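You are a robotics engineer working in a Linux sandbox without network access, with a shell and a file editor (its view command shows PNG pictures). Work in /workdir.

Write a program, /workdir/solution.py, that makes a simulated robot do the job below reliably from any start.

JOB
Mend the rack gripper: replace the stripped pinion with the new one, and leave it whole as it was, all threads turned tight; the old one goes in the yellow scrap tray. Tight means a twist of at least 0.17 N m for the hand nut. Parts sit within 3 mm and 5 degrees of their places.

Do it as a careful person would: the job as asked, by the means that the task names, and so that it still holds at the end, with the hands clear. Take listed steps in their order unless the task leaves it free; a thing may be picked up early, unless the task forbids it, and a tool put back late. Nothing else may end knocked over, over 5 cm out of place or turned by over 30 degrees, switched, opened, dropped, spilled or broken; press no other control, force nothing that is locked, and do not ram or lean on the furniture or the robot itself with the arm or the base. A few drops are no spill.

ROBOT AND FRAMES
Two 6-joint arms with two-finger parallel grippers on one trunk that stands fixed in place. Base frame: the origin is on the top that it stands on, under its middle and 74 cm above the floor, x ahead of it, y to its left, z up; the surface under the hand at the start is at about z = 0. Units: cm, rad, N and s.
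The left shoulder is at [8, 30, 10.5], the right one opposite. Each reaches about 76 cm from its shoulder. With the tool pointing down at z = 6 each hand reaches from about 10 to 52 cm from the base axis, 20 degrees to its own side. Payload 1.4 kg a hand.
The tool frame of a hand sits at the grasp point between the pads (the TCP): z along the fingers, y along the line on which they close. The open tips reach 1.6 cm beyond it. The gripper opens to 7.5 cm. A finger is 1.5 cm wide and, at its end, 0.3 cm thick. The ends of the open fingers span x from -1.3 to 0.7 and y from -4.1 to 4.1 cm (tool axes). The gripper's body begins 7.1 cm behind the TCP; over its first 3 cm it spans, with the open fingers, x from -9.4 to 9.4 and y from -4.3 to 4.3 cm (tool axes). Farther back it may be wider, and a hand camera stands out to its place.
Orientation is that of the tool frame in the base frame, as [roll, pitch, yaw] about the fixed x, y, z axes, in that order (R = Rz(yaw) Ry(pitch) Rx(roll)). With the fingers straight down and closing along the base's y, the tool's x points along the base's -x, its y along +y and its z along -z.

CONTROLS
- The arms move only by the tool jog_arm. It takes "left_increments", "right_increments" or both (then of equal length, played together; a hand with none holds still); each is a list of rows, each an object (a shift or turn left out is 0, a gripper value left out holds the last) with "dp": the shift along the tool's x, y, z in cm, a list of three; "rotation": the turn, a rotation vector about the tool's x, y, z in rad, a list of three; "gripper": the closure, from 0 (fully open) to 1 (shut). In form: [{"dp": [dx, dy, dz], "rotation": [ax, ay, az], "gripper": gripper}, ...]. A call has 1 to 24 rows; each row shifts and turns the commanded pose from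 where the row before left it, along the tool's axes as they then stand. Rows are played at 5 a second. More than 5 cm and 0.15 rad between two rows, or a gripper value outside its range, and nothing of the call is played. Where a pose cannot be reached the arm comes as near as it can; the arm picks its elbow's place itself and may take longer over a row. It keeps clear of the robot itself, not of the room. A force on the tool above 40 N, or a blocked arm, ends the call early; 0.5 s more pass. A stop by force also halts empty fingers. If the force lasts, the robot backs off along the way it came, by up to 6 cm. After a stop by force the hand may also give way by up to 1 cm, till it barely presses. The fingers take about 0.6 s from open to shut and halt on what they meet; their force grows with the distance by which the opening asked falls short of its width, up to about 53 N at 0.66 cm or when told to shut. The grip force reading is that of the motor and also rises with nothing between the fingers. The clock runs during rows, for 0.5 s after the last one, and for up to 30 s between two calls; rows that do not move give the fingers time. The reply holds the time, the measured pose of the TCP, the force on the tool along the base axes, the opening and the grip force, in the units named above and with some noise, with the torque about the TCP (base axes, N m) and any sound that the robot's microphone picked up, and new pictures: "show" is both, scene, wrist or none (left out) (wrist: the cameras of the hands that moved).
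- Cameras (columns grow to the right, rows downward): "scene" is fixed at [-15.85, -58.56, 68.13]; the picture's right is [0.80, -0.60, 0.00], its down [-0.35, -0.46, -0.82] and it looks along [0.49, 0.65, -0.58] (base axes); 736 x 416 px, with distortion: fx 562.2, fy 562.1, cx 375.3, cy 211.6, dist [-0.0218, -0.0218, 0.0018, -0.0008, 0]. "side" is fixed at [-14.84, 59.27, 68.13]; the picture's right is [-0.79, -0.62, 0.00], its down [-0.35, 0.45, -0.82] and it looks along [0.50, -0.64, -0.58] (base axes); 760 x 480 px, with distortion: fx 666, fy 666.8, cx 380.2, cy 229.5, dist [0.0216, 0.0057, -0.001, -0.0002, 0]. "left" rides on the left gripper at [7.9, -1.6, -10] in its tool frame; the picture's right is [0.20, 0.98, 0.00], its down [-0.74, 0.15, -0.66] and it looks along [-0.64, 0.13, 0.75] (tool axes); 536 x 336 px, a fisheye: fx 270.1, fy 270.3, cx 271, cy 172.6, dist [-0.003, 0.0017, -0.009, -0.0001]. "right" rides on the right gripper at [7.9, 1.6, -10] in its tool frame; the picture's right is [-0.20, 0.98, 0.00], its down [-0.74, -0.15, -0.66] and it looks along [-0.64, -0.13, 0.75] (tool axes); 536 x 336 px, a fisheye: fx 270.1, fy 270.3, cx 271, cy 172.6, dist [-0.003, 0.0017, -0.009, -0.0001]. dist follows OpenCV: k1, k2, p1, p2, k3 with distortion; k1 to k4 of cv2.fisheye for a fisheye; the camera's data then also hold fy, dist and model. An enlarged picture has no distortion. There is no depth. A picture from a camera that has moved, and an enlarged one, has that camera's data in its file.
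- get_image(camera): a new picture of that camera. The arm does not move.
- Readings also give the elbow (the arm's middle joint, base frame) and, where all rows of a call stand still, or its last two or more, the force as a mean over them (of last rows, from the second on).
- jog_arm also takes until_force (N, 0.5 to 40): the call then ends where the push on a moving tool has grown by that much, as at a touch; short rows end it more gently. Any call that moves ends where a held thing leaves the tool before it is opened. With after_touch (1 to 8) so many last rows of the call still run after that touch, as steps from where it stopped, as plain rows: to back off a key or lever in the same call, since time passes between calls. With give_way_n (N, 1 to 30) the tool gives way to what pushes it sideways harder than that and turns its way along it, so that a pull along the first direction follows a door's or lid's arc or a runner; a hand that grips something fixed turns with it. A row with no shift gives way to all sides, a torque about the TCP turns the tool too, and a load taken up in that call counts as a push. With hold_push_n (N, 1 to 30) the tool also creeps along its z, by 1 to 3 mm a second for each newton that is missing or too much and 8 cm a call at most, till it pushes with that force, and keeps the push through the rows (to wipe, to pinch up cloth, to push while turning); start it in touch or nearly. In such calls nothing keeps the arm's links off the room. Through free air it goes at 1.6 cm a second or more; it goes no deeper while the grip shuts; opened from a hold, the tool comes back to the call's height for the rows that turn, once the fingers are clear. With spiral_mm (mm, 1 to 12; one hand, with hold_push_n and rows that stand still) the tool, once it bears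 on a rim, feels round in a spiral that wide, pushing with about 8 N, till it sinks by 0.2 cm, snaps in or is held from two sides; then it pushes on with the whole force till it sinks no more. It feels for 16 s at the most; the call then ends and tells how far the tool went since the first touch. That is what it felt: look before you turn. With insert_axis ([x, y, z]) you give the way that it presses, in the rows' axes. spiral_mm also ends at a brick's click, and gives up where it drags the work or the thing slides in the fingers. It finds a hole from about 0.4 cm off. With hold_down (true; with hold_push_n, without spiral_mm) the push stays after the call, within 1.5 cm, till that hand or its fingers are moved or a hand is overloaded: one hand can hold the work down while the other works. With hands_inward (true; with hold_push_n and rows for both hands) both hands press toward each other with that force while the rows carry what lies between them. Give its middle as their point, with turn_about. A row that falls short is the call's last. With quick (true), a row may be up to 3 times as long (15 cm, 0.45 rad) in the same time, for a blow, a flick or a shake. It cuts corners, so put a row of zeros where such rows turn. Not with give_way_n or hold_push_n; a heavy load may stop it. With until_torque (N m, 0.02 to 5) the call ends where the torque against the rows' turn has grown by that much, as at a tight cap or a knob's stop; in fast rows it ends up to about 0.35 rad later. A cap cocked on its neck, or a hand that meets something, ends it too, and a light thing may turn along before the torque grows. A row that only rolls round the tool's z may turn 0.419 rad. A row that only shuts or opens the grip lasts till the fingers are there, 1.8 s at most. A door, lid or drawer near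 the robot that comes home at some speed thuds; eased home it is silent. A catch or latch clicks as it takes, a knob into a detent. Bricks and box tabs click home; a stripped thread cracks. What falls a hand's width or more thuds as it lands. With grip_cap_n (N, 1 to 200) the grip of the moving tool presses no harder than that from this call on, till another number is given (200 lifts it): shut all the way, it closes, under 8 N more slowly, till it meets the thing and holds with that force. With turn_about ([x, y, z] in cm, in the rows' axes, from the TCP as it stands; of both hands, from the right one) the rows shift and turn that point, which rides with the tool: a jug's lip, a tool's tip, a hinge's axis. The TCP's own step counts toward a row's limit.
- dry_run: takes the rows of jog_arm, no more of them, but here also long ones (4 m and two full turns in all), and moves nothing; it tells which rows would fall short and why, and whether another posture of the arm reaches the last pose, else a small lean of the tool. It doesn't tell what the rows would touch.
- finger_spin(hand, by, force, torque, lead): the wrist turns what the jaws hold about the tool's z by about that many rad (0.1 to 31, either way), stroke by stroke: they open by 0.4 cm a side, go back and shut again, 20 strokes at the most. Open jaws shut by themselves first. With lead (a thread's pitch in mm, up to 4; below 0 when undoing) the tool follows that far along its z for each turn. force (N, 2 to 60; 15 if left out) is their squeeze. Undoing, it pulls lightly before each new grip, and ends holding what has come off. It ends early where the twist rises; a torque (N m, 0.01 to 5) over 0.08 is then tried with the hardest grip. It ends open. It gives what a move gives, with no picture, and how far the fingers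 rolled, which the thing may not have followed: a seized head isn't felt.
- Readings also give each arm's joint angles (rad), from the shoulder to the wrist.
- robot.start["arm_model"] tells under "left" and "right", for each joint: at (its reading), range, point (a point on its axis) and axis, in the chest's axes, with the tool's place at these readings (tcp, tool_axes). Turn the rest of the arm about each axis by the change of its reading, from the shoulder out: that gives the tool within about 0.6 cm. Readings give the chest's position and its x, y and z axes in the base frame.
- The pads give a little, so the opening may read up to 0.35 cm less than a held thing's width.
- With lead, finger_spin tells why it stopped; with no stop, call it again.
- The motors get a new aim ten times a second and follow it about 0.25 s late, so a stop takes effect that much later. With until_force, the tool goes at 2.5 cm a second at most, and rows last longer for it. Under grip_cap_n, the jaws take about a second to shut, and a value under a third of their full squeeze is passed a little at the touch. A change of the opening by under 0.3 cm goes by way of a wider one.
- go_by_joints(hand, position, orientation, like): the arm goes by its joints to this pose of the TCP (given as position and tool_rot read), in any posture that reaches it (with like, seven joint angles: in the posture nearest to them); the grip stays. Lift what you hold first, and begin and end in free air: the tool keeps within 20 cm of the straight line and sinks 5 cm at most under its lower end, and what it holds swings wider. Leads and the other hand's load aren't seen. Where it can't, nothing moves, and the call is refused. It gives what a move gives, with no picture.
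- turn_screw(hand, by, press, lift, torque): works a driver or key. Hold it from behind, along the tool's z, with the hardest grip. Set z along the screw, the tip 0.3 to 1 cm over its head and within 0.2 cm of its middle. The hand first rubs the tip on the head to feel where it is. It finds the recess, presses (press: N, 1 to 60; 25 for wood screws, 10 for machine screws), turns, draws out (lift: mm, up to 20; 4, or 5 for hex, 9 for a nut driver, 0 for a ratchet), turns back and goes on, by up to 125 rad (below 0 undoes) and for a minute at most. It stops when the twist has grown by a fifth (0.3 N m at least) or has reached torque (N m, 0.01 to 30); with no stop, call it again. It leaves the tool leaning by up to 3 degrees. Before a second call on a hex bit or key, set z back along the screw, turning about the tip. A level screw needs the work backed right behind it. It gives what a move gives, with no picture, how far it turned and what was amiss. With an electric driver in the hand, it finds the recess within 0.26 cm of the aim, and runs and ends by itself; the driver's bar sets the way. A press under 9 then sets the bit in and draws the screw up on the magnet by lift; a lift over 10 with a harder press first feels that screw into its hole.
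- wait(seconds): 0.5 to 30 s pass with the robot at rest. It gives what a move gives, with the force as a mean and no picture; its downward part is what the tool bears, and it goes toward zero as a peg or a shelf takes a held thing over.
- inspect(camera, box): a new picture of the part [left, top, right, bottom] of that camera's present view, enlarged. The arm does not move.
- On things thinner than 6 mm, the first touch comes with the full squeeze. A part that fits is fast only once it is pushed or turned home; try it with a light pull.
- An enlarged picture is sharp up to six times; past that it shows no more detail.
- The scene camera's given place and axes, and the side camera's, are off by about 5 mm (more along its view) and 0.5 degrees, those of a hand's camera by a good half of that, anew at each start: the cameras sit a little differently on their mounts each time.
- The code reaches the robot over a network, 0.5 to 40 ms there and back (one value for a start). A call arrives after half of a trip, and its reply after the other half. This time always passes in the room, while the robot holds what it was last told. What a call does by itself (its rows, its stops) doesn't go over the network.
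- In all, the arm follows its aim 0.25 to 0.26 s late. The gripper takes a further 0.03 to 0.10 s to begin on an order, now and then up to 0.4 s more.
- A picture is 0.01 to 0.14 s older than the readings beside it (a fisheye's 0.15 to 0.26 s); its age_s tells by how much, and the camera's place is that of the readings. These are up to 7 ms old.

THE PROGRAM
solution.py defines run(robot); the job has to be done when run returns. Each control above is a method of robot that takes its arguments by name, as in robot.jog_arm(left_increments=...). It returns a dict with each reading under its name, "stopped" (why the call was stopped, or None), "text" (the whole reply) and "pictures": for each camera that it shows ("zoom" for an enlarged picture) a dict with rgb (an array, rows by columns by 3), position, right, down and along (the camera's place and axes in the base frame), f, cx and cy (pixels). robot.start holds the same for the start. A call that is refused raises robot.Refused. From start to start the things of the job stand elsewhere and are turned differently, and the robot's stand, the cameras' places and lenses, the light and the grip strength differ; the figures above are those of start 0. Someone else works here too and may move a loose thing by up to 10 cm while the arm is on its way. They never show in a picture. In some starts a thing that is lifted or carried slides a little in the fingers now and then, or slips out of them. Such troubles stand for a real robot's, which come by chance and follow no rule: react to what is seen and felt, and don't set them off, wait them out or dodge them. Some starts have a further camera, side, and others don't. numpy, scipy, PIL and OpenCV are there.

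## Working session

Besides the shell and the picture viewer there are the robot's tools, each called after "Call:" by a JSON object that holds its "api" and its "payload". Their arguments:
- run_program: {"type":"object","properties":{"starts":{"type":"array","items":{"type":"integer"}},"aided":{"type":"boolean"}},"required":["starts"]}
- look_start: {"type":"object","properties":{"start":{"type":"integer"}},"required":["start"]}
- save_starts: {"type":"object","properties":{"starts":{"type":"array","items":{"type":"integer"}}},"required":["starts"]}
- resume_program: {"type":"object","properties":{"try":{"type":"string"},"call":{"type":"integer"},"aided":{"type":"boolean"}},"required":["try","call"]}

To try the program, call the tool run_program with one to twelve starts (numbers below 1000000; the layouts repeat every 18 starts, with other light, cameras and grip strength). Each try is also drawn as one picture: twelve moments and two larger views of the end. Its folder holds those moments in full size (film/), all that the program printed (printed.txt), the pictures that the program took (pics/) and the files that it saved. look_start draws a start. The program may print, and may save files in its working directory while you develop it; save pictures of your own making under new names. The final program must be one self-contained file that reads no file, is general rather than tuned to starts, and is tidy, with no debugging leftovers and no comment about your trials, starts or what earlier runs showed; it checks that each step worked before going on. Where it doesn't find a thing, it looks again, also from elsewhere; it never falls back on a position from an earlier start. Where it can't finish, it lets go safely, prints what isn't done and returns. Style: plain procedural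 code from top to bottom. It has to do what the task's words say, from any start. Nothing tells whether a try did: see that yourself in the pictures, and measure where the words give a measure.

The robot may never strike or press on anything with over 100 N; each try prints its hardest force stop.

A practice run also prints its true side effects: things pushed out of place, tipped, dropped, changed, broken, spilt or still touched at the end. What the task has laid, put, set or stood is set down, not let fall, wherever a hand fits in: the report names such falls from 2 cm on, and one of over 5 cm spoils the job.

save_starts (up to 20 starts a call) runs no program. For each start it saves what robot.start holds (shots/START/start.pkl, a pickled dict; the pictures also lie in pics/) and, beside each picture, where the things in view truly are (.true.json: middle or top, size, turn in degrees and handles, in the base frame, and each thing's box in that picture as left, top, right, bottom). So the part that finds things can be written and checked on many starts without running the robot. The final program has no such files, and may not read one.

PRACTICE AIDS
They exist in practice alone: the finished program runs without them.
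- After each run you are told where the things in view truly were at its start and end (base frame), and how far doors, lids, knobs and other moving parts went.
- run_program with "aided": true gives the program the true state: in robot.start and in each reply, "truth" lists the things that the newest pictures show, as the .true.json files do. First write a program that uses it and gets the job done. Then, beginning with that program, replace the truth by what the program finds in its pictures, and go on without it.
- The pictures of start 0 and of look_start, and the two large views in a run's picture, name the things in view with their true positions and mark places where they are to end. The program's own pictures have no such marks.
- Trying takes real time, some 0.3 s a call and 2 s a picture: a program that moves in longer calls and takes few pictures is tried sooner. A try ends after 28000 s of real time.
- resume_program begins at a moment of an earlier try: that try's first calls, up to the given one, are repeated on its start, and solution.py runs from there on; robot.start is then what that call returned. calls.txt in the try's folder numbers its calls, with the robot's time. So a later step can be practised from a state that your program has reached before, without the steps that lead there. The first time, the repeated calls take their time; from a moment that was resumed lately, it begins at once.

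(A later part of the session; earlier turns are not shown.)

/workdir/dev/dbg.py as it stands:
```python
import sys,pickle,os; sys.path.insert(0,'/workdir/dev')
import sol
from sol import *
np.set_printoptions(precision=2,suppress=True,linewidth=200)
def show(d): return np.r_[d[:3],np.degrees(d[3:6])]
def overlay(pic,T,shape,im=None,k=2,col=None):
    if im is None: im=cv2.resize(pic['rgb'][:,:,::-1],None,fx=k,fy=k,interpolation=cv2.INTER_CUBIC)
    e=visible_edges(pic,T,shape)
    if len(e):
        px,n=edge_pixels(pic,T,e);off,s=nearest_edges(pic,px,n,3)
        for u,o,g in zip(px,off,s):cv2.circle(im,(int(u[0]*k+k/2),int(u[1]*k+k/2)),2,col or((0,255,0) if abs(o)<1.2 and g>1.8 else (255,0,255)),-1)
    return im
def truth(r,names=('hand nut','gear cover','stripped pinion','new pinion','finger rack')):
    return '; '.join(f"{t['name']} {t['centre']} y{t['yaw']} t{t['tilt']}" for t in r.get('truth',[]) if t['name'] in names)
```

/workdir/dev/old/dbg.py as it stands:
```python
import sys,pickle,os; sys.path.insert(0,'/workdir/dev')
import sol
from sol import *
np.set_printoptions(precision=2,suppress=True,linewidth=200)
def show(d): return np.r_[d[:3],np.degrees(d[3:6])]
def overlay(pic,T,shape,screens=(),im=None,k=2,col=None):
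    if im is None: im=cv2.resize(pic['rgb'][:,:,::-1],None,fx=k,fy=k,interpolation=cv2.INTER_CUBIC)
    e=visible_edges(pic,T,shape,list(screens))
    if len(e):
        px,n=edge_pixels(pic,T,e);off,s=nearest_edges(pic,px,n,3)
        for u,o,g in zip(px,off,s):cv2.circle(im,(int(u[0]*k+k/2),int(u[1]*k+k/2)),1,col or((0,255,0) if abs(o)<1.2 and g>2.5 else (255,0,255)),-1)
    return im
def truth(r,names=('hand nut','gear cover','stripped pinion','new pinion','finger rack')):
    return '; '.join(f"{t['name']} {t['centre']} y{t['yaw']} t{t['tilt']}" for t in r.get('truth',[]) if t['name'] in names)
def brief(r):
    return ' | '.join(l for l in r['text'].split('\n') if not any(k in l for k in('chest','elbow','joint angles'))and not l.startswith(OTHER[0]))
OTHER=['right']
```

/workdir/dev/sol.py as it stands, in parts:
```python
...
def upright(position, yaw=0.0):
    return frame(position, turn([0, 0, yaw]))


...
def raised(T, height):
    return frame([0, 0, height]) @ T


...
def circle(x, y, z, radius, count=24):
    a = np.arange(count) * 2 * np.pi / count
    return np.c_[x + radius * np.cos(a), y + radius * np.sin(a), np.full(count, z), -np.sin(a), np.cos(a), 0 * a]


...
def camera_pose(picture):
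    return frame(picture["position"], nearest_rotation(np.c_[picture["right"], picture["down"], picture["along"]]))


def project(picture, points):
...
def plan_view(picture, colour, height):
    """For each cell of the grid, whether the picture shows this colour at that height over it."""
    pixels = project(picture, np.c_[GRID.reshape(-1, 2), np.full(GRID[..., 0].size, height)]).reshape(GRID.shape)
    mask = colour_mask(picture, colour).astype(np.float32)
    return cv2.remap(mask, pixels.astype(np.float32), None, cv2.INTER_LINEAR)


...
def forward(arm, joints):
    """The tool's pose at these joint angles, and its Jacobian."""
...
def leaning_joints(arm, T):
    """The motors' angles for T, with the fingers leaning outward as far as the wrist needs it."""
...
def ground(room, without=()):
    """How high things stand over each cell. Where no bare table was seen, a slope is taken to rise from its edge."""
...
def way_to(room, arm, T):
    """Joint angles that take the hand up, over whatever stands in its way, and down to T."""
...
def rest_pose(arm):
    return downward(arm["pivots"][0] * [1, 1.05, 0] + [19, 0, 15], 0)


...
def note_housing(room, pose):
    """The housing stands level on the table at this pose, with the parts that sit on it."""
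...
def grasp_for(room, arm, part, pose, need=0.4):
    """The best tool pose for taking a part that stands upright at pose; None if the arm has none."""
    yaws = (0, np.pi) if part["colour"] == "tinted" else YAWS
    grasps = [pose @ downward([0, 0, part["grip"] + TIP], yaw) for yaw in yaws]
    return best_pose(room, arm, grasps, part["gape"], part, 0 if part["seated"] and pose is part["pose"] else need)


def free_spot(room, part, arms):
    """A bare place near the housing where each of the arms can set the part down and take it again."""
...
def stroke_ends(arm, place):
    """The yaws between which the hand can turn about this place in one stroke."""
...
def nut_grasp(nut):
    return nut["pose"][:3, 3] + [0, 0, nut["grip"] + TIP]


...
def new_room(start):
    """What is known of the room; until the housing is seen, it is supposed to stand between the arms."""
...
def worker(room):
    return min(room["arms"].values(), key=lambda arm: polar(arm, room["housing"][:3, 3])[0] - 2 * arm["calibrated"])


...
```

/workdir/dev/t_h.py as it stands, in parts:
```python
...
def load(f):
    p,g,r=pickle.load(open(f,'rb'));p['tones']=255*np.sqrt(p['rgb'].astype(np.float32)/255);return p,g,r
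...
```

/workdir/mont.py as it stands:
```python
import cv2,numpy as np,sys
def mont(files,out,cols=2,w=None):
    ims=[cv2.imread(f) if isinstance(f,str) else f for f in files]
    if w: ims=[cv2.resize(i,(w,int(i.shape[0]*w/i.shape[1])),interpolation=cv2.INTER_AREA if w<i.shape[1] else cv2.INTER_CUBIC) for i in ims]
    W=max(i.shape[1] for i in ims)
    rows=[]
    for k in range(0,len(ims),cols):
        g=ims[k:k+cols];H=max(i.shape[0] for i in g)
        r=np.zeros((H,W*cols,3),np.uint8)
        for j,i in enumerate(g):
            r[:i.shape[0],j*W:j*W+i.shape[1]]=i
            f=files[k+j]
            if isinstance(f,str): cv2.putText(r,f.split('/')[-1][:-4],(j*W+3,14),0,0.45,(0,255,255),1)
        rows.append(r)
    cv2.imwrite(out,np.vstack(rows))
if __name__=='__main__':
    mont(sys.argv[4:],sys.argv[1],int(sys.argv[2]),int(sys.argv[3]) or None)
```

```bash
cd /workdir; ls runs/018_start14 | grep -v '^f[0-9]\|^room'; for s in 0 2 5 6 7 8 9 10 11 12 14 15; do echo "== $s"; grep 'new pinion \(True\|False\)' runs/018_start$s/log.txt | sed 's/.*true//' | uniq | head -4 | tr '\n' '|'; grep '^.\{10\}tray' runs/018_start$s/log.txt | cut -c1-120; done; sed -n '/take_off cover/,$p' runs/018_start14/log.txt | grep -v 'glide\|arrive\|sight\|tray spot' | cut -c1-330 | head -30
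```

```text
calls.txt
film
film.png
log.txt
pics
printed.txt
solution.py
== 0
 [31.1, 22.9, 1.2] y-179 t0|  5     0 tray [ 41.03 -21.94   0.4 ] y-0.0 t0.0 [40.2, -21.9, 1.5] y-51 t0
== 2
 [18.5, 20.0, 1.2] y-143 t0|  5     0 tray [ 17.28 -18.24   0.4 ] y-0.0 t0.0 [16.7, -17.2, 1.5] y-67 t0
== 5
 [14.3, 14.0, 1.2] y67 t0| [19.2, 22.3, 1.2] y67 t0| [9.9, -1.0, 1.2] y65 t0| 27    39 tray [ 24.67 -34.53   0.4 ] y-0.0 t0.0 [23.6, -35.0, 1.5] y-120 t0
== 6
 [26.7, 33.3, 1.2] y23 t0|  5     0 tray [17.08 -8.32  0.4 ] y-0.0 t0.0 [16.8, -7.8, 1.5] y-120 t0
== 7
 [29.7, 20.4, 1.2] y-108 t0|  5     0 tray [ 31.7 -27.1   0.4] y-0.0 t0.0 [31.3, -25.7, 1.5] y-109 t0
== 8
 [29.6, 24.4, 1.2] y-21 t0|  5     0 tray [ 27.82 -25.29   0.4 ] y-0.0 t0.0 [27.7, -24.8, 1.5] y-82 t0
== 9
 [17.3, 0.5, 1.2] y137 t0| [22.2, 4.7, 1.2] y131 t0|  5     0 tray [ 17.6 -41.2   0.4] y-0.0 t0.0 [17.5, -39.6, 1.5] y-103 t0
== 10
 [30.2, 21.1, 1.2] y64 t0|  5     0 tray [ 21.3 -18.8   0.4] y-0.0 t0.0 [21.6, -21.4, 1.5] y-82 t0
== 11
 [28.7, -4.9, 1.2] y-47 t0|  5     0 tray [ 30.8 -12.7   0.4] y-0.0 t0.0 [32.1, -17.1, 1.5] y-56 t0
== 12
 [39.1, 16.2, 1.2] y125 t0|  5     0 tray [ 27.12 -12.4    0.4 ] y-0.0 t0.0 [26.2, -14.4, 1.5] y-65 t0
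== 14
 [13.8, 10.0, 1.2] y110 t0| [19.6, 4.2, 1.2] y84 t0|  5     0 tray [ 24.04 -13.8    0.4 ] y-0.0 t0.0 [24.0, -15.8, 1.5] y-126 t0
== 15
 [10.5, 3.8, 1.2] y-121 t0|  5     0 tray [ 17.25 -11.35   0.4 ] y-0.0 t0.0 [15.7, -12.6, 1.5] y-64 t0
115   240 ===== take_off cover real 524
121   248   bearings q0.88 [-0.    0.01  0.01 -0.01 -0.14  0.  ] err [0.1  0.06 0.04 0.04 0.21 0.26]
123   251   bearings q0.88 [-0.02  0.    0.01 -0.11 -0.01 -0.  ] err [ 0.04 -0.02 -0.04 -0.02  0.07 -0.2 ]
125   254 RACKS [29.7, 11.8, 7.0] y-90 t0; [28.3, 8.3, 7.0] y90 t0
127   262     travel left [ 24.05 -13.78  10.25] y25.5 t0.2 err [-0.22  0.13  0.29 -0.08 -0.02 -0.12]
128   262 !!!!! Trouble('the left hand cannot bring the stripped pinion to its place') | nuts [19.3, 8.0, 0.7] y-83 t0; [17.4, 14.3, 0.7] y105 t0 | cover [25.2, 27.3, 0.4] y-90 t0 | old [24.4, -13.1, 8.2] y-67 t6 | new [13.8, 10.0, 1.2] y110 t0 | tray [24.0, -15.8, 1.5] y-126 t0 | H [29.0, 10.0, 3.6] y-90 t0
128   262 ===== trouble real 561
133   273     travel left [25.   31.48 15.  ] y-0.0 t0.0 err [-0.09  0.06  0.02 -0.13 -0.11 -0.06]
135   279     travel right [22.33 -2.5  15.5 ] y59.3 t15.3 err [-0.08 -0.06 -0.28 -0.51  0.2  -0.17]
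136   279 calibrated right q0.67 [29.38  9.37  0.  ] y-1.4 t0.0 [29.0, 10.0, 3.6] y-90 t0 [-17.73  13.02 -34.56  70.58  19.76   1.54]
146   296     travel right [ 25.   -31.52  15.  ] y-0.0 t0.0 err [-0.34 -0.31 -0.03 -0.67  0.3  -0.1 ]
147   300     travel left [26.38 12.02 15.5 ] y-41.4 t0.0 err [ 0.12 -0.02  0.06 -0.08 -0.28 -0.05]
157   305     travel left [25.53 24.46 15.5 ] y-15.8 t0.0 err [ 0.27  0.04  0.25  0.22 -0.64  0.87]
166   309     travel left [25.   31.48 15.  ] y-0.0 t0.0 err [ 0.02  0.11  0.06  0.46  0.33 -0.53]
167   314     travel right [26.67 -7.57 15.5 ] y47.4 t0.0 err [ 0.12  0.09  0.19  0.07 -0.01 -0.36]
176   320     travel right [ 25.   -31.52  15.  ] y-0.0 t0.0 err [ 0.25 -0.13  0.13 -0.14 -0.38  0.41]
177   324     travel left [14.29 11.78 15.5 ] y-65.5 t0.0 err [-0.14 -0.   -0.08 -0.03  0.29 -0.04]
184   330     travel left [25.   31.48 15.  ] y-0.0 t0.0 err [ 0.07  0.13  0.08  0.43 -0.64 -0.23]
197   350 RACKS [29.7, 11.8, 7.0] y-90 t0; [28.3, 7.9, 7.0] y90 t0
198   355     travel right [ 25.   -31.52  15.  ] y-0.0 t0.0 err [-0.19 -0.23 -0.06 -0.72  0.02  0.47]
199   360     travel left [11.35 10.71 15.5 ] y-120.9 t0.0 err [ 0.07 -0.1   0.49 -1.1   0.25 -0.11]
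209   364     travel left [11.35 10.71 15.5 ] y-177.6 t0.0 err [-0.03 -0.19  0.16 -0.57 -0.07 -0.02]
217   370     travel left [25.   31.48 15.  ] y-0.0 t0.0 err [-0.04  0.22 -0.29  0.96  0.77  0.34]
218   376     travel right [12.77 -5.65 15.5 ] y109.6 t2.4 err [ 0.07  0.01 -0.03 -0.12  0.26  0.  ]
226   382     travel right [ 25.   -31.52  15.  ] y-0.0 t0.0 err [ 0.05 -0.04  0.21 -0.35 -0.51 -0.1 ]
227   387     travel left [11.35 10.71 15.5 ] y-163.2 t9.7 err [-0.11  0.02  0.16 -0.45 -0.05 -0.46]
234   393     travel left [25.   31.48 15.  ] y-0.0 t0.0 err [-0.16 -0.03 -0.1   0.14  0.28  0.4 ]
237   404 RACKS [29.7, 11.8, 7.0] y-90 t0; [28.3, 8.5, 7.0] y90 t0
245   413 RACKS [29.7, 11.8, 7.0] y-90 t0; [28.5, 7.4, 7.7] y94 t10
247   419     travel right [ 25.   -31.52  15.  ] y-0.0 t0.0 err [-0.17 -0.27 -0.09 -0.6   0.08  0.19]
```

```bash
cd /workdir; for s in 0 10 12 2 6 8 9; do grep 'bearings q0.[56]' runs/018_start$s/log.txt | awk -v s=$s '{printf "%s:%s(%s) ", s,$1,$4}'; echo; done; grep -n 'new pinion \(True\|False\)' runs/018_start5/log.txt runs/018_start9/log.txt runs/018_start14/log.txt | cut -c1-170 | head -24
```

```text
0:224(q0.54) 0:227(q0.62) 0:230(q0.64) 0:270(q0.65) 0:273(q0.66) 0:276(q0.62) 0:279(q0.64) 0:282(q0.61) 
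10:66(q0.63) 10:68(q0.63) 10:70(q0.64) 10:108(q0.63) 10:110(q0.60) 10:112(q0.61) 10:126(q0.67) 
12:182(q0.64) 12:185(q0.65) 12:188(q0.60) 12:191(q0.63) 
2:30(q0.69) 2:278(q0.64) 2:281(q0.60) 2:284(q0.65) 
6:191(q0.65) 6:194(q0.65) 6:197(q0.62) 6:237(q0.67) 6:240(q0.67) 
8:156(q0.66) 8:162(q0.67) 8:165(q0.65) 8:168(q0.68) 8:217(q0.69) 8:220(q0.67) 8:223(q0.68) 8:226(q0.67) 8:267(q0.60) 8:270(q0.62) 
9:199(q0.62) 9:202(q0.66) 9:242(q0.63) 9:245(q0.68) 9:250(q0.68) 9:255(q0.69) 
runs/018_start5/log.txt:25: 30    39   sight scene new pinion False q0.12 [ 19.6 -13.2   0. ] y-0.0 t0.0 true [14.3, 14.0, 1.2] y67 t0
runs/018_start5/log.txt:26: 31    39   sight scene new pinion False q0.10 [54.8 41.2  0. ] y-0.0 t0.0 true [14.3, 14.0, 1.2] y67 t0
runs/018_start5/log.txt:27: 32    39   sight side new pinion True q0.97 [13.7  14.37  0.63] y2.9 t0.0 true [14.3, 14.0, 1.2] y67 t0
runs/018_start5/log.txt:142:155   305   sight right new pinion False q0.00 [13.7  14.37  0.  ] y2.9 t0.0 true [19.2, 22.3, 1.2] y67 t0
runs/018_start5/log.txt:143:158   305   sight scene new pinion False q0.20 [ 19.2 -12.4   0. ] y-0.0 t0.0 true [19.2, 22.3, 1.2] y67 t0
runs/018_start5/log.txt:144:159   305   sight scene new pinion False q0.10 [54.8 41.2  0. ] y-0.0 t0.0 true [19.2, 22.3, 1.2] y67 t0
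runs/018_start5/log.txt:145:160   305   sight side new pinion False q0.18 [ 47.6 -24.4   0. ] y-0.0 t0.0 true [19.2, 22.3, 1.2] y67 t0
runs/018_start5/log.txt:150:168   326   sight left new pinion True q0.97 [19.28 21.81  0.65] y2.6 t0.0 true [19.2, 22.3, 1.2] y67 t0
runs/018_start5/log.txt:153:171   333   sight left new pinion True q0.93 [18.91 22.47  0.69] y2.8 t0.0 true [19.2, 22.3, 1.2] y67 t0
runs/018_start5/log.txt:155:173   336   sight left new pinion True q0.96 [18.87 22.49  0.74] y2.8 t0.0 true [19.2, 22.3, 1.2] y67 t0
runs/018_start5/log.txt:162:182   351   sight left new pinion True q0.93 [10.08 -2.05  0.59] y0.2 t0.0 true [9.9, -1.0, 1.2] y65 t0
runs/018_start5/log.txt:165:188   368   sight right new pinion True q0.93 [10.4  -1.09  0.25] y-0.0 t0.0 true [9.9, -1.0, 1.2] y65 t0
runs/018_start5/log.txt:167:190   371   sight right new pinion True q0.91 [10.42 -1.08  0.24] y-0.1 t0.0 true [9.9, -1.0, 1.2] y65 t0
runs/018_start5/log.txt:169:192   373   sight right new pinion True q0.91 [10.4  -1.06  0.27] y-0.0 t0.0 true [9.9, -1.0, 1.2] y65 t0
runs/018_start9/log.txt:6:  8     0   sight scene new pinion True q0.96 [16.56  0.86 -0.53] y-5.2 t0.0 true [17.3, 0.5, 1.2] y137 t0
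runs/018_start9/log.txt:122:134   274   sight right new pinion False q0.23 [16.56  0.86  0.  ] y-5.2 t0.0 true [22.2, 4.7, 1.2] y131 t0
runs/018_start9/log.txt:123:137   274   sight scene new pinion False q0.16 [ 23.2 -20.4   0. ] y-0.0 t0.0 true [22.2, 4.7, 1.2] y131 t0
runs/018_start9/log.txt:124:138   274   sight scene new pinion False q0.06 [18.8 20.   0. ] y-0.0 t0.0 true [22.2, 4.7, 1.2] y131 t0
runs/018_start9/log.txt:125:139   274   sight scene new pinion False q0.12 [ 25.2 -58.    0. ] y-0.0 t0.0 true [22.2, 4.7, 1.2] y131 t0
runs/018_start9/log.txt:126:140   274   sight side new pinion True q0.96 [22.69  4.97  0.12] y-11.0 t0.0 true [22.2, 4.7, 1.2] y131 t0
runs/018_start9/log.txt:128:143   280   sight right new pinion True q0.92 [21.61  5.01  0.4 ] y-10.2 t0.0 true [22.2, 4.7, 1.2] y131 t0
runs/018_start9/log.txt:130:145   283   sight right new pinion True q0.93 [21.62  5.03  0.41] y-10.2 t0.0 true [22.2, 4.7, 1.2] y131 t0
runs/018_start14/log.txt:5:  8     0   sight scene new pinion True q0.89 [13.32  9.42  0.02] y-5.8 t0.0 true [13.8, 10.0, 1.2] y110 t0
runs/018_start14/log.txt:258:331   530   sight side new pinion True q0.90 [20.86  3.66 -0.17] y-5.5 t0.0 true [19.6, 4.2, 1.2] y84 t0
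```

```bash
cd /workdir; python3 mont.py v/a.png 3 600 runs/018_start0/f224.jpg runs/018_start10/f110.jpg runs/018_start12/f188.jpg runs/018_start2/f281.jpg runs/018_start8/f267.jpg runs/018_start9/f199.jpg
```

```text
(no output)
```

View /workdir/v/a.png

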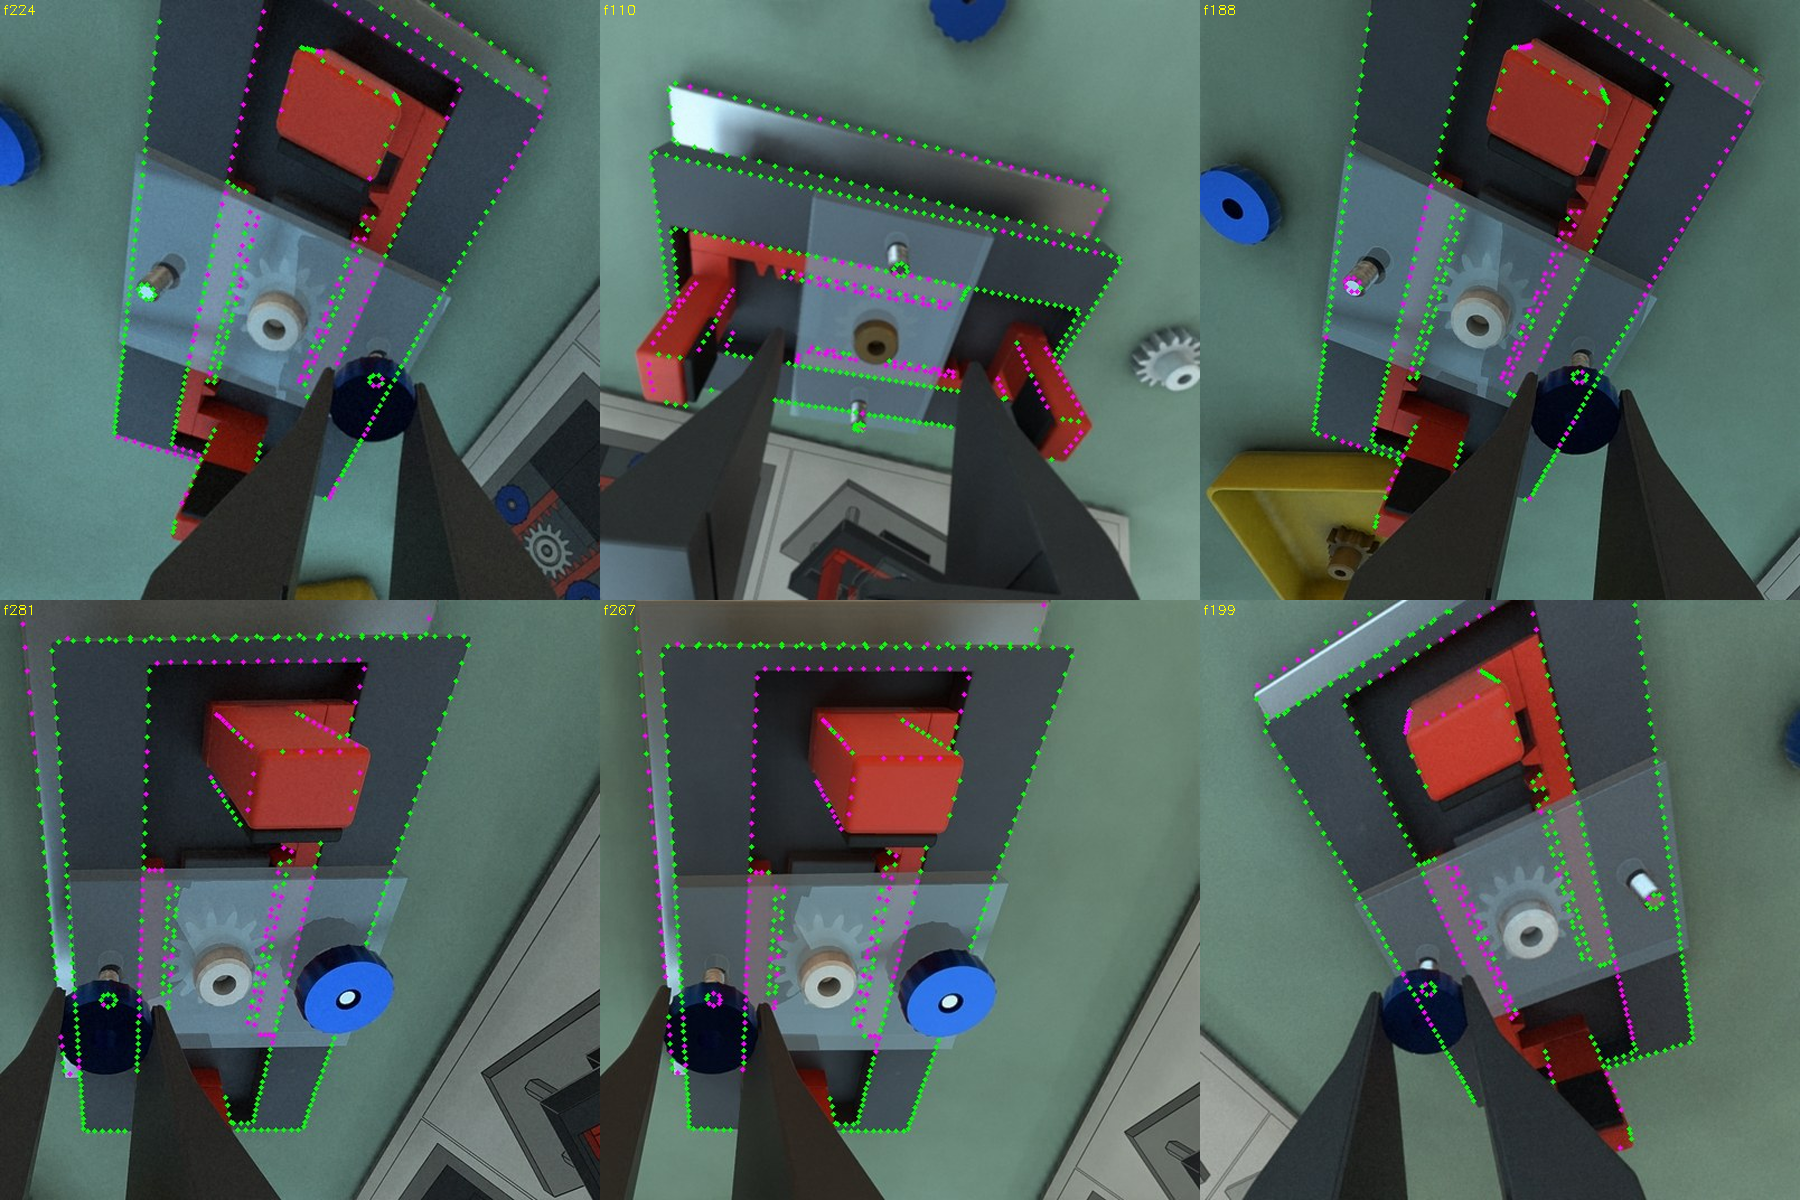

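```bash
cd /workdir; for s in 0 2 5 6 7 8 9 10 11 12 15; do echo "== $s"; grep -B2 'RACKS' runs/018_start$s/log.txt | grep -v '^--' | cut -c1-175 | tail -n +2 | head -14; done 2>&1 | head -120
```

```text
== 0
130   278   bearings q0.85 [ 0.01 -0.02  0.16  0.22 -0.05 -0.03] err [ 0.   -0.01 -0.09  0.04  0.38  0.12]
131   280     glide right [28.58  4.77  7.  ] y-0.4 t0.0 err [ 0.04 -0.08 -0.24 -0.31  0.09  0.21] F[1.1, 1.4, 0.4] Mz0.03 o2.85 g0.1
132   280 RACKS [29.7, 6.8, 7.0] y-90 t0; [28.3, 3.2, 7.0] y91 t0
202   375   press_home True [29.0, 5.0, 5.3] y168 t0; [39.8, -21.1, 1.6] y-90 t0 [29.1, 5.0, 5.6] y-90 t0 [29.7, 6.8, 7.0] y-90 t0; [28.3, 3.2, 7.0] y91 t0
203   376     glide left [28.62  4.74  6.78] y-0.4 t0.6 err [-0.04  0.11  0.09  0.04 -0.06  0.05] F[-1.5, 0.6, -0.1] Mz0.02 o5.49 g52.1
204   377 RACKS [29.7, 6.9, 7.0] y-90 t0; [28.3, 3.2, 7.0] y90 t0
230   410   bearings q0.64 [-0.03 -0.02  0.02 -0.04 -0.03  0.02] err [ 0.03  0.02  0.08 -0.09 -0.05  0.16]
231   410   hold True q0.89 [-0.01 -0.    0.01  0.   -0.01 -0.  ] [31.89  4.74  7.79] y25.5 t0.2 true [18.5, 4.5, 0.7] y-75 t0; [32.3, 5.0, 8.4] y-111 t1
232   412 RACKS [29.7, 6.9, 7.0] y-90 t0; [28.3, 3.2, 7.0] y91 t0
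234   416     stroke err [-0.07  0.05  0.14  0.05 -0.02 -0.4 ] F[-0.5, -0.9, 2.1] Mz0.06 o2.33 g52.5 [18.5, 4.5, 0.7] y-75 t0; [32.3, 5.0, 7.2] y160 t0
235   419     stroke err [ 0.08  0.09  0.05  0.2   0.1  -0.1 ] F[2.1, -2.1, 0.2] Mz-0.04 o3.52 g0.1 [18.5, 4.5, 0.7] y-75 t0; [32.3, 5.0, 7.2] y160 t0
236   423 RACKS [29.7, 6.9, 7.0] y-90 t0; [28.3, 3.2, 7.0] y90 t0
== 2
134   270   bearings q0.87 [-0.    0.02 -0.04 -0.06 -0.09 -0.04] err [-0.02 -0.05 -0.   -0.06  0.07 -0.27]
135   272     glide right [28.68  5.38  7.  ] y0.8 t0.0 err [-0.01 -0.05 -0.21 -0.33  0.13  0.09] F[1.0, 2.6, 0.6] Mz-0.03 o2.85 g0.0
136   273 RACKS [29.7, 6.9, 7.0] y-90 t0; [28.3, 3.1, 7.0] y90 t0
162   319   hold True q0.95 [ 0.01  0.   -0.02 -0.03 -0.01 -0.06] [28.65  5.39  6.09] y-24.9 t0.6 true [29.0, 4.9, 7.2] y-167 t1
163   321     glide left [28.76  5.36  7.91] y0.3 t0.1 err [-0.11  0.01  0.07  0.36 -0.18  0.11] F[-0.5, 0.5, 0.8] Mz0.02 o1.46 g37.7
164   322 RACKS [29.7, 6.8, 7.0] y-90 t0; [28.3, 3.1, 7.0] y90 t0
165   324     glide left [28.76  5.36  6.66] y0.3 t0.1 err [-0.07  0.06  0.39 -0.05  0.11  0.17] F[3.0, -1.2, 6.0] Mz-0.01 o1.46 g37.2
165   324   press_home True [29.0, 5.0, 5.3] y-167 t1; [16.1, -16.1, 1.6] y-88 t0 [10.4, 10.5, 0.4] y-89 t0 [29.7, 6.8, 7.0] y-90 t0; [28.3, 3.1, 7.0] y90 t0
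166   324 RACKS [29.7, 6.8, 7.0] y-90 t0; [28.3, 3.2, 7.0] y90 t0
235   409   hold True q0.89 [-0.   -0.    0.    0.03 -0.01 -0.  ] [32.07  5.4   7.32] y-24.9 t0.2 true [18.4, 5.6, 0.7] y64 t0; [32.4, 5.0, 8.0] y-49 t0
236   411     glide left [32.06  5.43  8.51] y-25.2 t0.5 err [-0.07  0.04  0.    0.12  0.41 -0.02] F[-0.3, -2.4, 0.2] Mz-0.01 o2.23 g56.8
237   412 RACKS [29.8, 6.8, 7.0] y-90 t0; [28.3, 3.2, 7.0] y90 t0
254   475     stroke err [-0.19  0.01  0.05 -0.02  0.47  0.66] F[0.0, 0.2, 0.9] Mz0.04 o2.36 g57.5 [18.4, 5.6, 0.7] y64 t0; [32.4, 5.0, 6.6] y65 t0
255   479     stroke err [ 0.08  0.1   0.03  0.05 -0.09  0.32] F[3.3, -1.7, 1.8] Mz0.0 o3.56 g0.0 [18.4, 5.6, 0.7] y64 t0; [32.4, 5.0, 6.6] y65 t0
== 5
229   424   press_home True [24.1, -5.0, 5.3] y38 t0; [22.3, -36.2, 1.6] y-91 t0 [24.1, -5.0, 5.6] y-90 t0 [24.7, -3.2, 7.0] y-90 t0; [23.3, -6.8, 7.0] y90 t0
230   425     glide right [24.62 -5.03  6.88] y-0.4 t0.7 err [-0.03  0.04  0.09 -0.07  0.1  -0.11] F[-0.2, -0.2, 0.1] Mz0.01 o5.49 g50.4
231   426 RACKS [24.7, -3.1, 7.0] y-90 t0; [23.3, -6.8, 7.0] y90 t0
== 6
180   336   press_home True [29.0, 15.0, 5.3] y13 t0; [15.8, -8.9, 1.6] y-90 t0 [29.1, 15.1, 5.6] y-90 t1 [29.7, 16.8, 7.0] y-90 t0; [28.3, 13.2, 7.0] y90 t0
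181   337     glide left [28.88 14.63  6.83] y0.2 t1.2 err [-0.04  0.06  0.11  0.17  0.22 -0.17] F[-0.3, -0.3, -0.7] Mz-0.03 o5.5 g55.2
182   338 RACKS [29.7, 16.8, 7.0] y-90 t0; [28.3, 13.1, 7.0] y90 t0
== 7
== 8
 44    84     stroke err [-0.05  0.03  0.07 -0.09 -0.03  0.02] F[1.1, -1.1, 1.5] Mz0.02 o3.58 g0.0 [25.7, 5.0, 7.0] y-101 t0; [32.3, 5.0, 6.6] y-90 t0
 45    87     stroke err [-0.07 -0.04 -0.07 -0.18  0.34 -0.54] F[1.2, -2.6, 1.4] Mz-0.02 o2.23 g53.1 [25.7, 5.0, 7.1] y131 t0; [32.3, 5.0, 6.6] y-90 t0
 46    91 RACKS [29.7, 6.8, 7.0] y-90 t0; [28.3, 3.1, 7.0] y90 t0
130   272   bearings q0.93 [ 0.03  0.   -0.01 -0.02  0.   -0.07] err [-0.04 -0.1   0.13 -0.4   0.01  0.29]
131   274     glide right [28.76  4.85  7.  ] y-0.1 t0.0 err [ 0.02 -0.07 -0.19 -0.25 -0.1   0.22] F[1.5, 1.9, 1.3] Mz-0.03 o2.85 g0.0
132   275 RACKS [29.7, 6.8, 7.0] y-90 t0; [28.3, 3.0, 7.0] y90 t0
171   330     glide left [28.83  4.83  7.43] y1.5 t0.3 err [-0.03 -0.05  0.4  -0.17  0.08 -0.12] F[1.3, -0.3, 1.5] Mz0.0 o1.45 g36.7
171   330   press_home False [29.0, 4.9, 6.1] y-13 t0; [26.6, -23.3, 1.6] y-85 t0 [8.6, 10.6, 0.4] y-90 t0 [29.7, 6.8, 7.0] y-90 t0; [28.3, 3.0, 7.0] y90 t0
172   332 RACKS [29.7, 6.8, 7.0] y-90 t0; [28.3, 3.1, 7.0] y90 t0
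251   475     stroke err [-0.16 -0.13 -0.02 -0.13 -0.05  3.75] F[-1.1, -2.3, 0.1] Mz0.21 o2.3 g55.8 [18.4, 4.2, 0.7] y-27 t0; [32.3, 5.0, 6.6] y-156 t0
252   476     stroke err [-0.17 -0.15 -0.03 -0.03  0.02  4.04] F[-0.6, -2.0, 0.4] Mz0.32 o2.3 g55.5 [18.4, 4.2, 0.7] y-27 t0; [32.3, 5.0, 6.6] y-161 t0
253   477 RACKS [29.8, 6.8, 7.0] y-90 t0; [28.3, 3.1, 7.0] y90 t0
276   517     stroke err [-0.17  0.05  0.24  0.06  0.28  0.08] F[-1.0, -0.7, 1.9] Mz0.07 o2.2 g55.3 [25.7, 5.0, 7.1] y28 t0; [32.3, 5.0, 6.6] y-165 t0
277   520     stroke err [ 0.16 -0.04 -0.05  0.07 -0.26 -0.14] F[1.8, -1.9, 1.1] Mz-0.02 o3.6 g0.0 [25.7, 5.0, 7.1] y28 t0; [32.3, 5.0, 6.6] y-165 t0
== 9
186   338   press_home True [29.0, -15.0, 5.3] y64 t0; [17.3, -37.5, 1.6] y-66 t0 [29.0, -15.1, 5.6] y-90 t0 [29.7, -13.2, 7.0] y-90 t0; [28.3, -16.8, 7.0] y90 t0
187   339     glide right [ 29.18 -14.63   6.76] y0.8 t0.9 err [-0.07 -0.04  0.1  -0.11  0.01 -0.02] F[-1.4, -0.1, 0.3] Mz-0.02 o5.5 g51.4
188   340 RACKS [29.7, -13.1, 7.0] y-91 t0; [28.3, -16.8, 7.0] y90 t0
212   393     stroke err [0.05 0.07 0.06 0.08 0.04 0.59] F[3.0, 1.3, 1.2] Mz0.04 o2.33 g42.2 [18.0, -14.9, 0.7] y-18 t0; [32.3, -15.0, 7.0] y-31 t0
213   396     stroke err [ 0.06  0.06 -0.04 -0.01  0.06 -0.03] F[1.7, 1.9, 0.3] Mz-0.01 o3.52 g0.0 [18.0, -14.9, 0.7] y-18 t0; [32.3, -15.0, 7.0] y-31 t0
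214   401 RACKS [29.7, -13.1, 7.0] y-90 t0; [28.4, -16.8, 7.0] y90 t0
== 10
 31    37   bearings q0.74 [ 0.01  0.03  0.09 -0.33  0.39 -0.11] err [ 0.01 -0.13 -0.12  0.03  0.17  0.23]
 32    38     glide left [24.81  3.64  7.8 ] y2.9 t0.0 err [-0.07 -0.03  0.05  0.32  0.09  0.17] F[1.5, -0.3, 0.7] Mz-0.03 o3.5 g0.1
 33    41 RACKS [29.7, 6.8, 7.0] y-90 t0; [28.3, 3.1, 7.0] y90 t0
 35    48     stroke err [ 0.02 -0.02  0.03 -0.01 -0.35  0.01] F[1.7, -2.2, -0.3] Mz0.03 o3.54 g0.1 [25.7, 5.0, 6.7] y152 t0; [32.3, 5.0, 6.6] y-90 t0
 36    52     stroke err [-0.05 -0.11 -0.01 -0.39  0.45 -0.31] F[2.8, -2.5, 0.8] Mz-0.04 o2.37 g44.2 [25.7, 5.0, 6.7] y35 t0; [32.3, 5.0, 6.6] y-90 t0
 37    55 RACKS [29.7, 6.9, 7.0] y-90 t0; [28.3, 3.1, 7.0] y91 t0
 37    55     stroke err [-0.06  0.07 -0.06 -0.09 -0.12 -0.04] F[0.2, -2.4, 1.2] Mz0.01 o3.56 g0.1 [25.7, 5.0, 6.7] y35 t0; [32.3, 5.0, 6.6] y-90 t0
 38    59 RACKS [29.7, 6.9, 7.0] y-89 t0; [28.3, 3.0, 7.0] y91 t0
 45    84     stroke err [-0.17 -0.03  0.08 -0.19 -0.02  0.02] F[1.0, -3.2, 0.5] Mz0.05 o3.5 g0.0 [25.7, 5.0, 7.0] y-77 t0; [32.3, 5.0, 6.6] y-90 t0
 46    87     stroke err [-0.04 -0.04 -0.02 -0.02  0.04 -0.63] F[2.4, -0.3, 0.8] Mz-0.05 o2.37 g47.1 [25.7, 5.0, 7.1] y166 t0; [32.3, 5.0, 6.6] y-90 t0
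 47    91 RACKS [29.7, 7.0, 7.0] y-89 t0; [28.3, 2.9, 7.0] y91 t0
 47    91     stroke err [ 0.11 -0.01 -0.05  0.08  0.01  0.2 ] F[0.9, -1.2, 0.5] Mz0.02 o3.57 g0.0 [25.7, 5.0, 7.1] y166 t0; [32.3, 5.0, 6.6] y-90 t0
 48    94     stroke err [-0.06 -0.21 -0.15 -0.68  0.14 -0.71] F[1.6, -3.5, 0.9] Mz-0.05 o2.23 g53.3 [25.7, 4.9, 7.1] y49 t0; [32.3, 5.0, 6.6] y-90 t0
 49    98 RACKS [29.7, 7.0, 7.0] y-89 t0; [28.3, 2.9, 7.0] y90 t0
== 11
== 12
150   292     glide left [28.93  5.65  8.9 ] y28.3 t0.4 err [-0.13  0.19 -0.33  0.66  0.47 -0.21] F[-0.3, 0.7, -1.0] Mz-0.02 o2.81 g0.0
150   292 ===== fit_pinion new pinion real 618
151   293 RACKS [29.7, 6.9, 7.0] y-89 t0; [28.3, 3.2, 7.0] y90 t0
191   347   bearings q0.63 [ 0.01  0.08  0.07 -0.47 -0.28  0.09] err [ 0.01 -0.01  0.02  0.08  0.15  0.11]
192   347   hold True q0.90 [-0.01  0.    0.01 -0.07 -0.01 -0.01] [32.09  5.76  7.78] y105.6 t0.4 true [19.9, 2.6, 0.7] y83 t0; [32.3, 5.1, 8.3] y-130 t1
193   349 RACKS [29.7, 6.9, 7.0] y-89 t0; [28.3, 3.2, 7.0] y91 t0
258   475     stroke err [ 0.09 -0.01  0.07  0.16 -0.28 -0.17] F[0.5, -2.3, 1.6] Mz-0.01 o2.31 g56.1 [25.7, 4.9, 7.2] y62 t0; [32.3, 5.0, 6.6] y-158 t0
259   479     stroke err [ 0.13  0.04 -0.01  0.2  -0.2  -0.15] F[2.7, -1.9, 0.0] Mz-0.04 o3.5 g0.0 [25.7, 4.9, 7.2] y62 t0; [32.3, 5.0, 6.6] y-158 t0
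260   482 RACKS [29.7, 6.9, 7.0] y-89 t0; [28.3, 3.2, 7.0] y90 t0
262   489     stroke err [-0.17 -0.05  0.28 -0.15  0.48  0.16] F[-0.7, -2.1, 3.5] Mz0.05 o2.21 g56.1 [25.7, 4.9, 7.1] y-64 t0; [32.3, 5.0, 6.6] y-158 t0
263   493     stroke err [ 0.09  0.06  0.05 -0.02  0.01 -0.02] F[0.2, -0.6, 0.0] Mz-0.01 o3.5 g0.2 [25.7, 4.9, 7.1] y-64 t0; [32.3, 5.0, 6.6] y-158 t0
264   497 RACKS [29.7, 6.9, 7.0] y-89 t0; [28.3, 3.2, 7.0] y91 t0
264   497     stroke err [-0.29 -0.04  0.36 -0.13  0.35  0.15] F[2.3, -2.7, 3.6] Mz0.0 o2.38 g56.3 [25.7, 4.9, 7.0] y54 t0; [32.3, 5.0, 6.6] y-158 t0
265   500     stroke err [ 0.05  0.01 -0.02  0.14  0.06  0.15] F[2.0, -1.9, 1.1] Mz-0.04 o3.56 g0.0 [25.7, 4.9, 7.0] y54 t0; [32.3, 5.0, 6.6] y-158 t0
== 15
```

```bash
cd /workdir; grep '!!!!!\|=====\|TEXT\|STOPPED' runs/017_start3/log.txt | cut -c1-140 | head -20; cat > dev/fake.py <<'E'
"""The planning code on the known layouts, without pictures or motion."""
from dbg import *
import json,time
def truth_of(s):
    T={}
    for c in('scene','side','left','right'):
        for t in json.load(open(f'/workdir/shots/{s}/pics/000_{c}.true.json'))['things']:T[t['name']]=t
    return T
def room_of(s,cams=('scene','side')):
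    st=pickle.load(open(f'/workdir/shots/{s}/start.pkl','rb'));T=truth_of(s);room=new_room(st)
    for c in cams:room['bare']|=cv2.erode(plan_view(room['cameras'][c],'table',0),np.ones((3,3),np.uint8))>.9
    note_housing(room,upright(T['gripper housing']['centre'][:2]+[0]));room['tray']=upright(T['scrap tray']['centre'][:2]+[.4])
    room['parts'][4].update(pose=upright(T['new pinion']['centre'][:2]+[0]),lost=False)
    for arm in room['arms'].values():arm['meant']=arm['joints']=leaning_joints(arm,rest_pose(arm));arm['opening']=3.5
    return room
if __name__=='__main__':
  ims=[]
  for s in range(18):
    room=room_of(s);arm=worker(room);t0=time.time();out=f"{s} {arm['hand']} "
    try:
        for p in room['parts'][:3]:
            if p['colour']=='blue':out+='%.1f '%np.diff(stroke_ends(arm,nut_grasp(p)+[0,0,1.5]))[0]
            else:out+='G%s '%(grasp_for(room,arm,p,p['pose']) is not None)
            p['pose']=free_spot(room,p,[arm]);p['seated']=False;out+=str(p['pose'][:2,3].round())
        old,new=room['parts'][3:]
        for n,p,pose in(('old',old,old['pose']),('tray',old,room['tray']),('new',new,new['pose'])):
            out+=f' {n}:'+''.join(a['hand'][0] for a in room['arms'].values() if grasp_for(room,a,p,pose) is not None)
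        for arm in room['arms'].values():
          g=grasp_for(room,arm,new,new['pose'])
          if g is not None:
            try:w=way_to(room,arm,raised(g,2.5));out+=' rows %d top %.1f'%(len(w),max(forward(arm,j)[0][2,3] for j in w))
            except Trouble as e:out+=' NOWAY'
    except Trouble as e:out+=' '+str(e)
    print(out,'%.1fs'%(time.time()-t0))
    ims.append(cv2.applyColorMap(np.clip(np.sqrt(ground(room))*60,0,255).astype('u1')[::-1,::-1],cv2.COLORMAP_TURBO))
  cv2.imwrite('../v/a.png',np.vstack([np.hstack(ims[i:i+6]) for i in(0,6,12)]))
E
cd dev; python3 fake.py; cd ..; python3 mont.py v/b.png 2 760 shots/3/pics/000_scene.png shots/3/pics/000_side.png shots/17/pics/000_scene.png shots/17/pics/000_side.png
```

```text
 22    26 ===== survey real 53
 76   156 ===== near nut real 317
114   251 ===== error real 461
0 left 4.2 [20.  3.]4.2 [20.  9.]GTrue [15. -5.] old:lr tray:r new:l rows 15 top 13.1 0.6s
1 right 4.2 [13. -5.]4.2 [13.  1.]GTrue [  8. -13.] old:lr tray:r new:lr rows 33 top 13.3 rows 29 top 13.1 0.5s
2 left 4.2 [20.  3.]4.2 [16.  8.]GTrue [29. 22.] old:lr tray:lr new:l rows 16 top 13.1 0.5s
3 left 4.2 [13. -0.]4.2 [13.  6.]GTrue [21. 17.] old:lr tray:r new:l rows 29 top 13.1 0.4s
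4 left 4.2 [18.  4.]4.2 [18. 11.]GTrue [ 8. 11.] old:lr tray:r new:l rows 17 top 13.1 0.5s
5 right 4.2 [13. -5.]4.2 [13.  1.]GTrue [  7. -12.] old:lr tray:r new:lr rows 20 top 13.1 rows 42 top 13.7 0.5s
6 left 4.2 [20. 12.]4.2 [20. 19.]GTrue [12.  8.] old:l tray:lr new:l rows 10 top 13.1 0.5s
7 left 4.2 [20.  3.]4.2 [20.  9.]GTrue [10. 11.] old:lr tray:r new:l rows 16 top 13.1 0.5s
8 left 4.2 [18.  4.]4.2 [18. 11.]GTrue [ 8. 11.] old:lr tray:r new:l rows 14 top 13.1 0.5s
9 right 4.2 [ 18. -15.]4.2 [18. -8.]GTrue [  8. -12.] old:r tray:r new:lr rows 30 top 13.1 rows 28 top 13.7 0.5s
10 left 4.2 [18.  4.]4.2 [18. 11.]GTrue [ 8. 11.] old:lr tray:r new:l rows 16 top 13.1 0.5s
11 left 4.2 [18. 11.]4.2 [18.  4.]GTrue [ 8. 11.] old:lr tray:r new:lr rows 31 top 13.7 rows 26 top 13.1 0.6s
12 left 4.2 [20.  3.]4.2 [20.  9.]GTrue [23. 22.] old:lr tray:lr new:l rows 21 top 13.1 0.6s
13 left 4.2 [18.  4.]4.2 [18. 11.]GTrue [ 8. 11.] old:lr tray:lr new:l rows 14 top 13.1 0.5s
14 left 4.2 [18. 14.]4.2 [18.  6.]GTrue [26. 27.] old:lr tray:lr new:lr rows 23 top 13.4 rows 40 top 13.3 0.5s
15 left 4.2 [13. 12.]4.2 [7. 9.]GTrue [-4. 14.] old:lr tray:lr new:lr rows 26 top 13.7 rows 34 top 13.6 0.5s
16 right 4.2 [18. -5.]4.2 [18.  1.]GTrue [ 13. -13.] old:lr tray:r new:l rows 24 top 13.1 0.4s
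17 left 4.2 [13. 11.]4.2 [8. 8.]GTrue [24. 35.] old:lr tray:lr new:lr NOWAY NOWAY 0.4s
```

View /workdir/v/b.png

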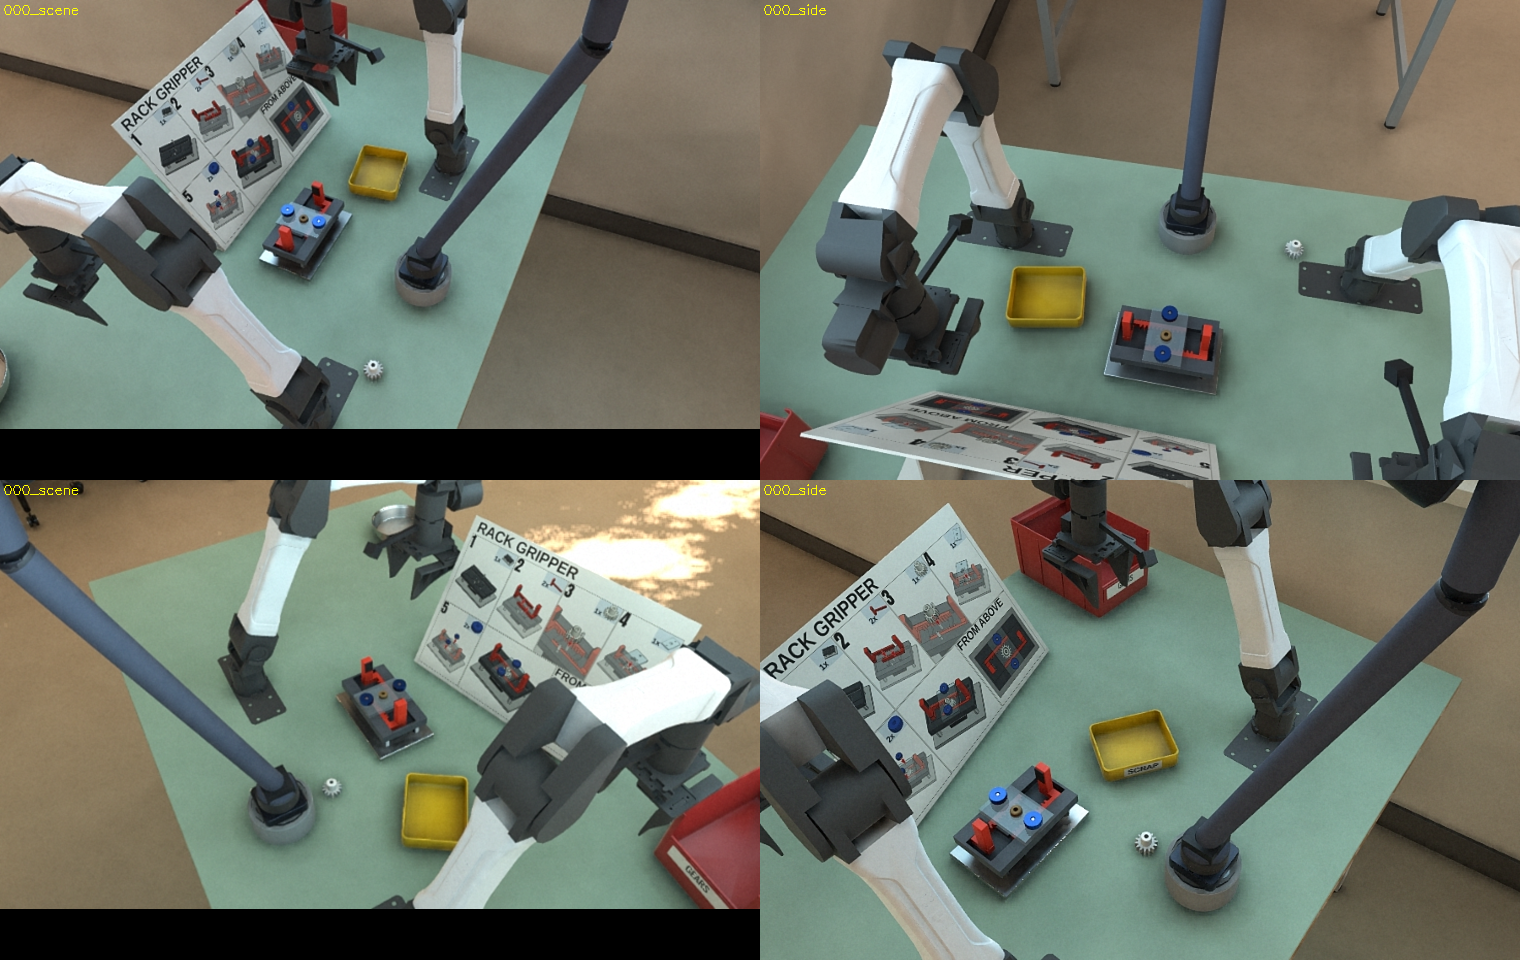

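```bash
cd /workdir/dev; cat > t_pole.py <<'E'
from dbg import *
ims=[]
for s,c in((3,'side'),(17,'side'),(17,'scene'),(3,'scene')):
    st=pickle.load(open(f'../shots/{s}/start.pkl','rb'));p=st['pictures'][c];p=dict(p,pose=camera_pose(p));k=4
    im=cv2.resize(p['rgb'][:,:,::-1],None,fx=k,fy=k,interpolation=cv2.INTER_CUBIC)
    for z,r,col in((0,4.5,(0,0,255)),(3.5,4.5,(0,255,255)),(7,3.2,(0,255,0)),(11,2.2,(255,0,255)),(20,1.8,(255,255,0))):
        cv2.polylines(im,[(project(p,circle(0,0,z,r,40)[:,:3])*k+k/2).astype(np.int32)],True,col,1)
    u,v=(project(p,np.array([[0,0,9.]]))[0]*k).astype(int)
    im=cv2.copyMakeBorder(im,400,400,400,400,0)
    ims.append(im[v:v+800,u+100:u+700])
cv2.imwrite('../v/a.png',cv2.resize(np.hstack(ims),None,fx=.75,fy=.75))
E
python3 t_pole.py
```

```text
(no output)
```

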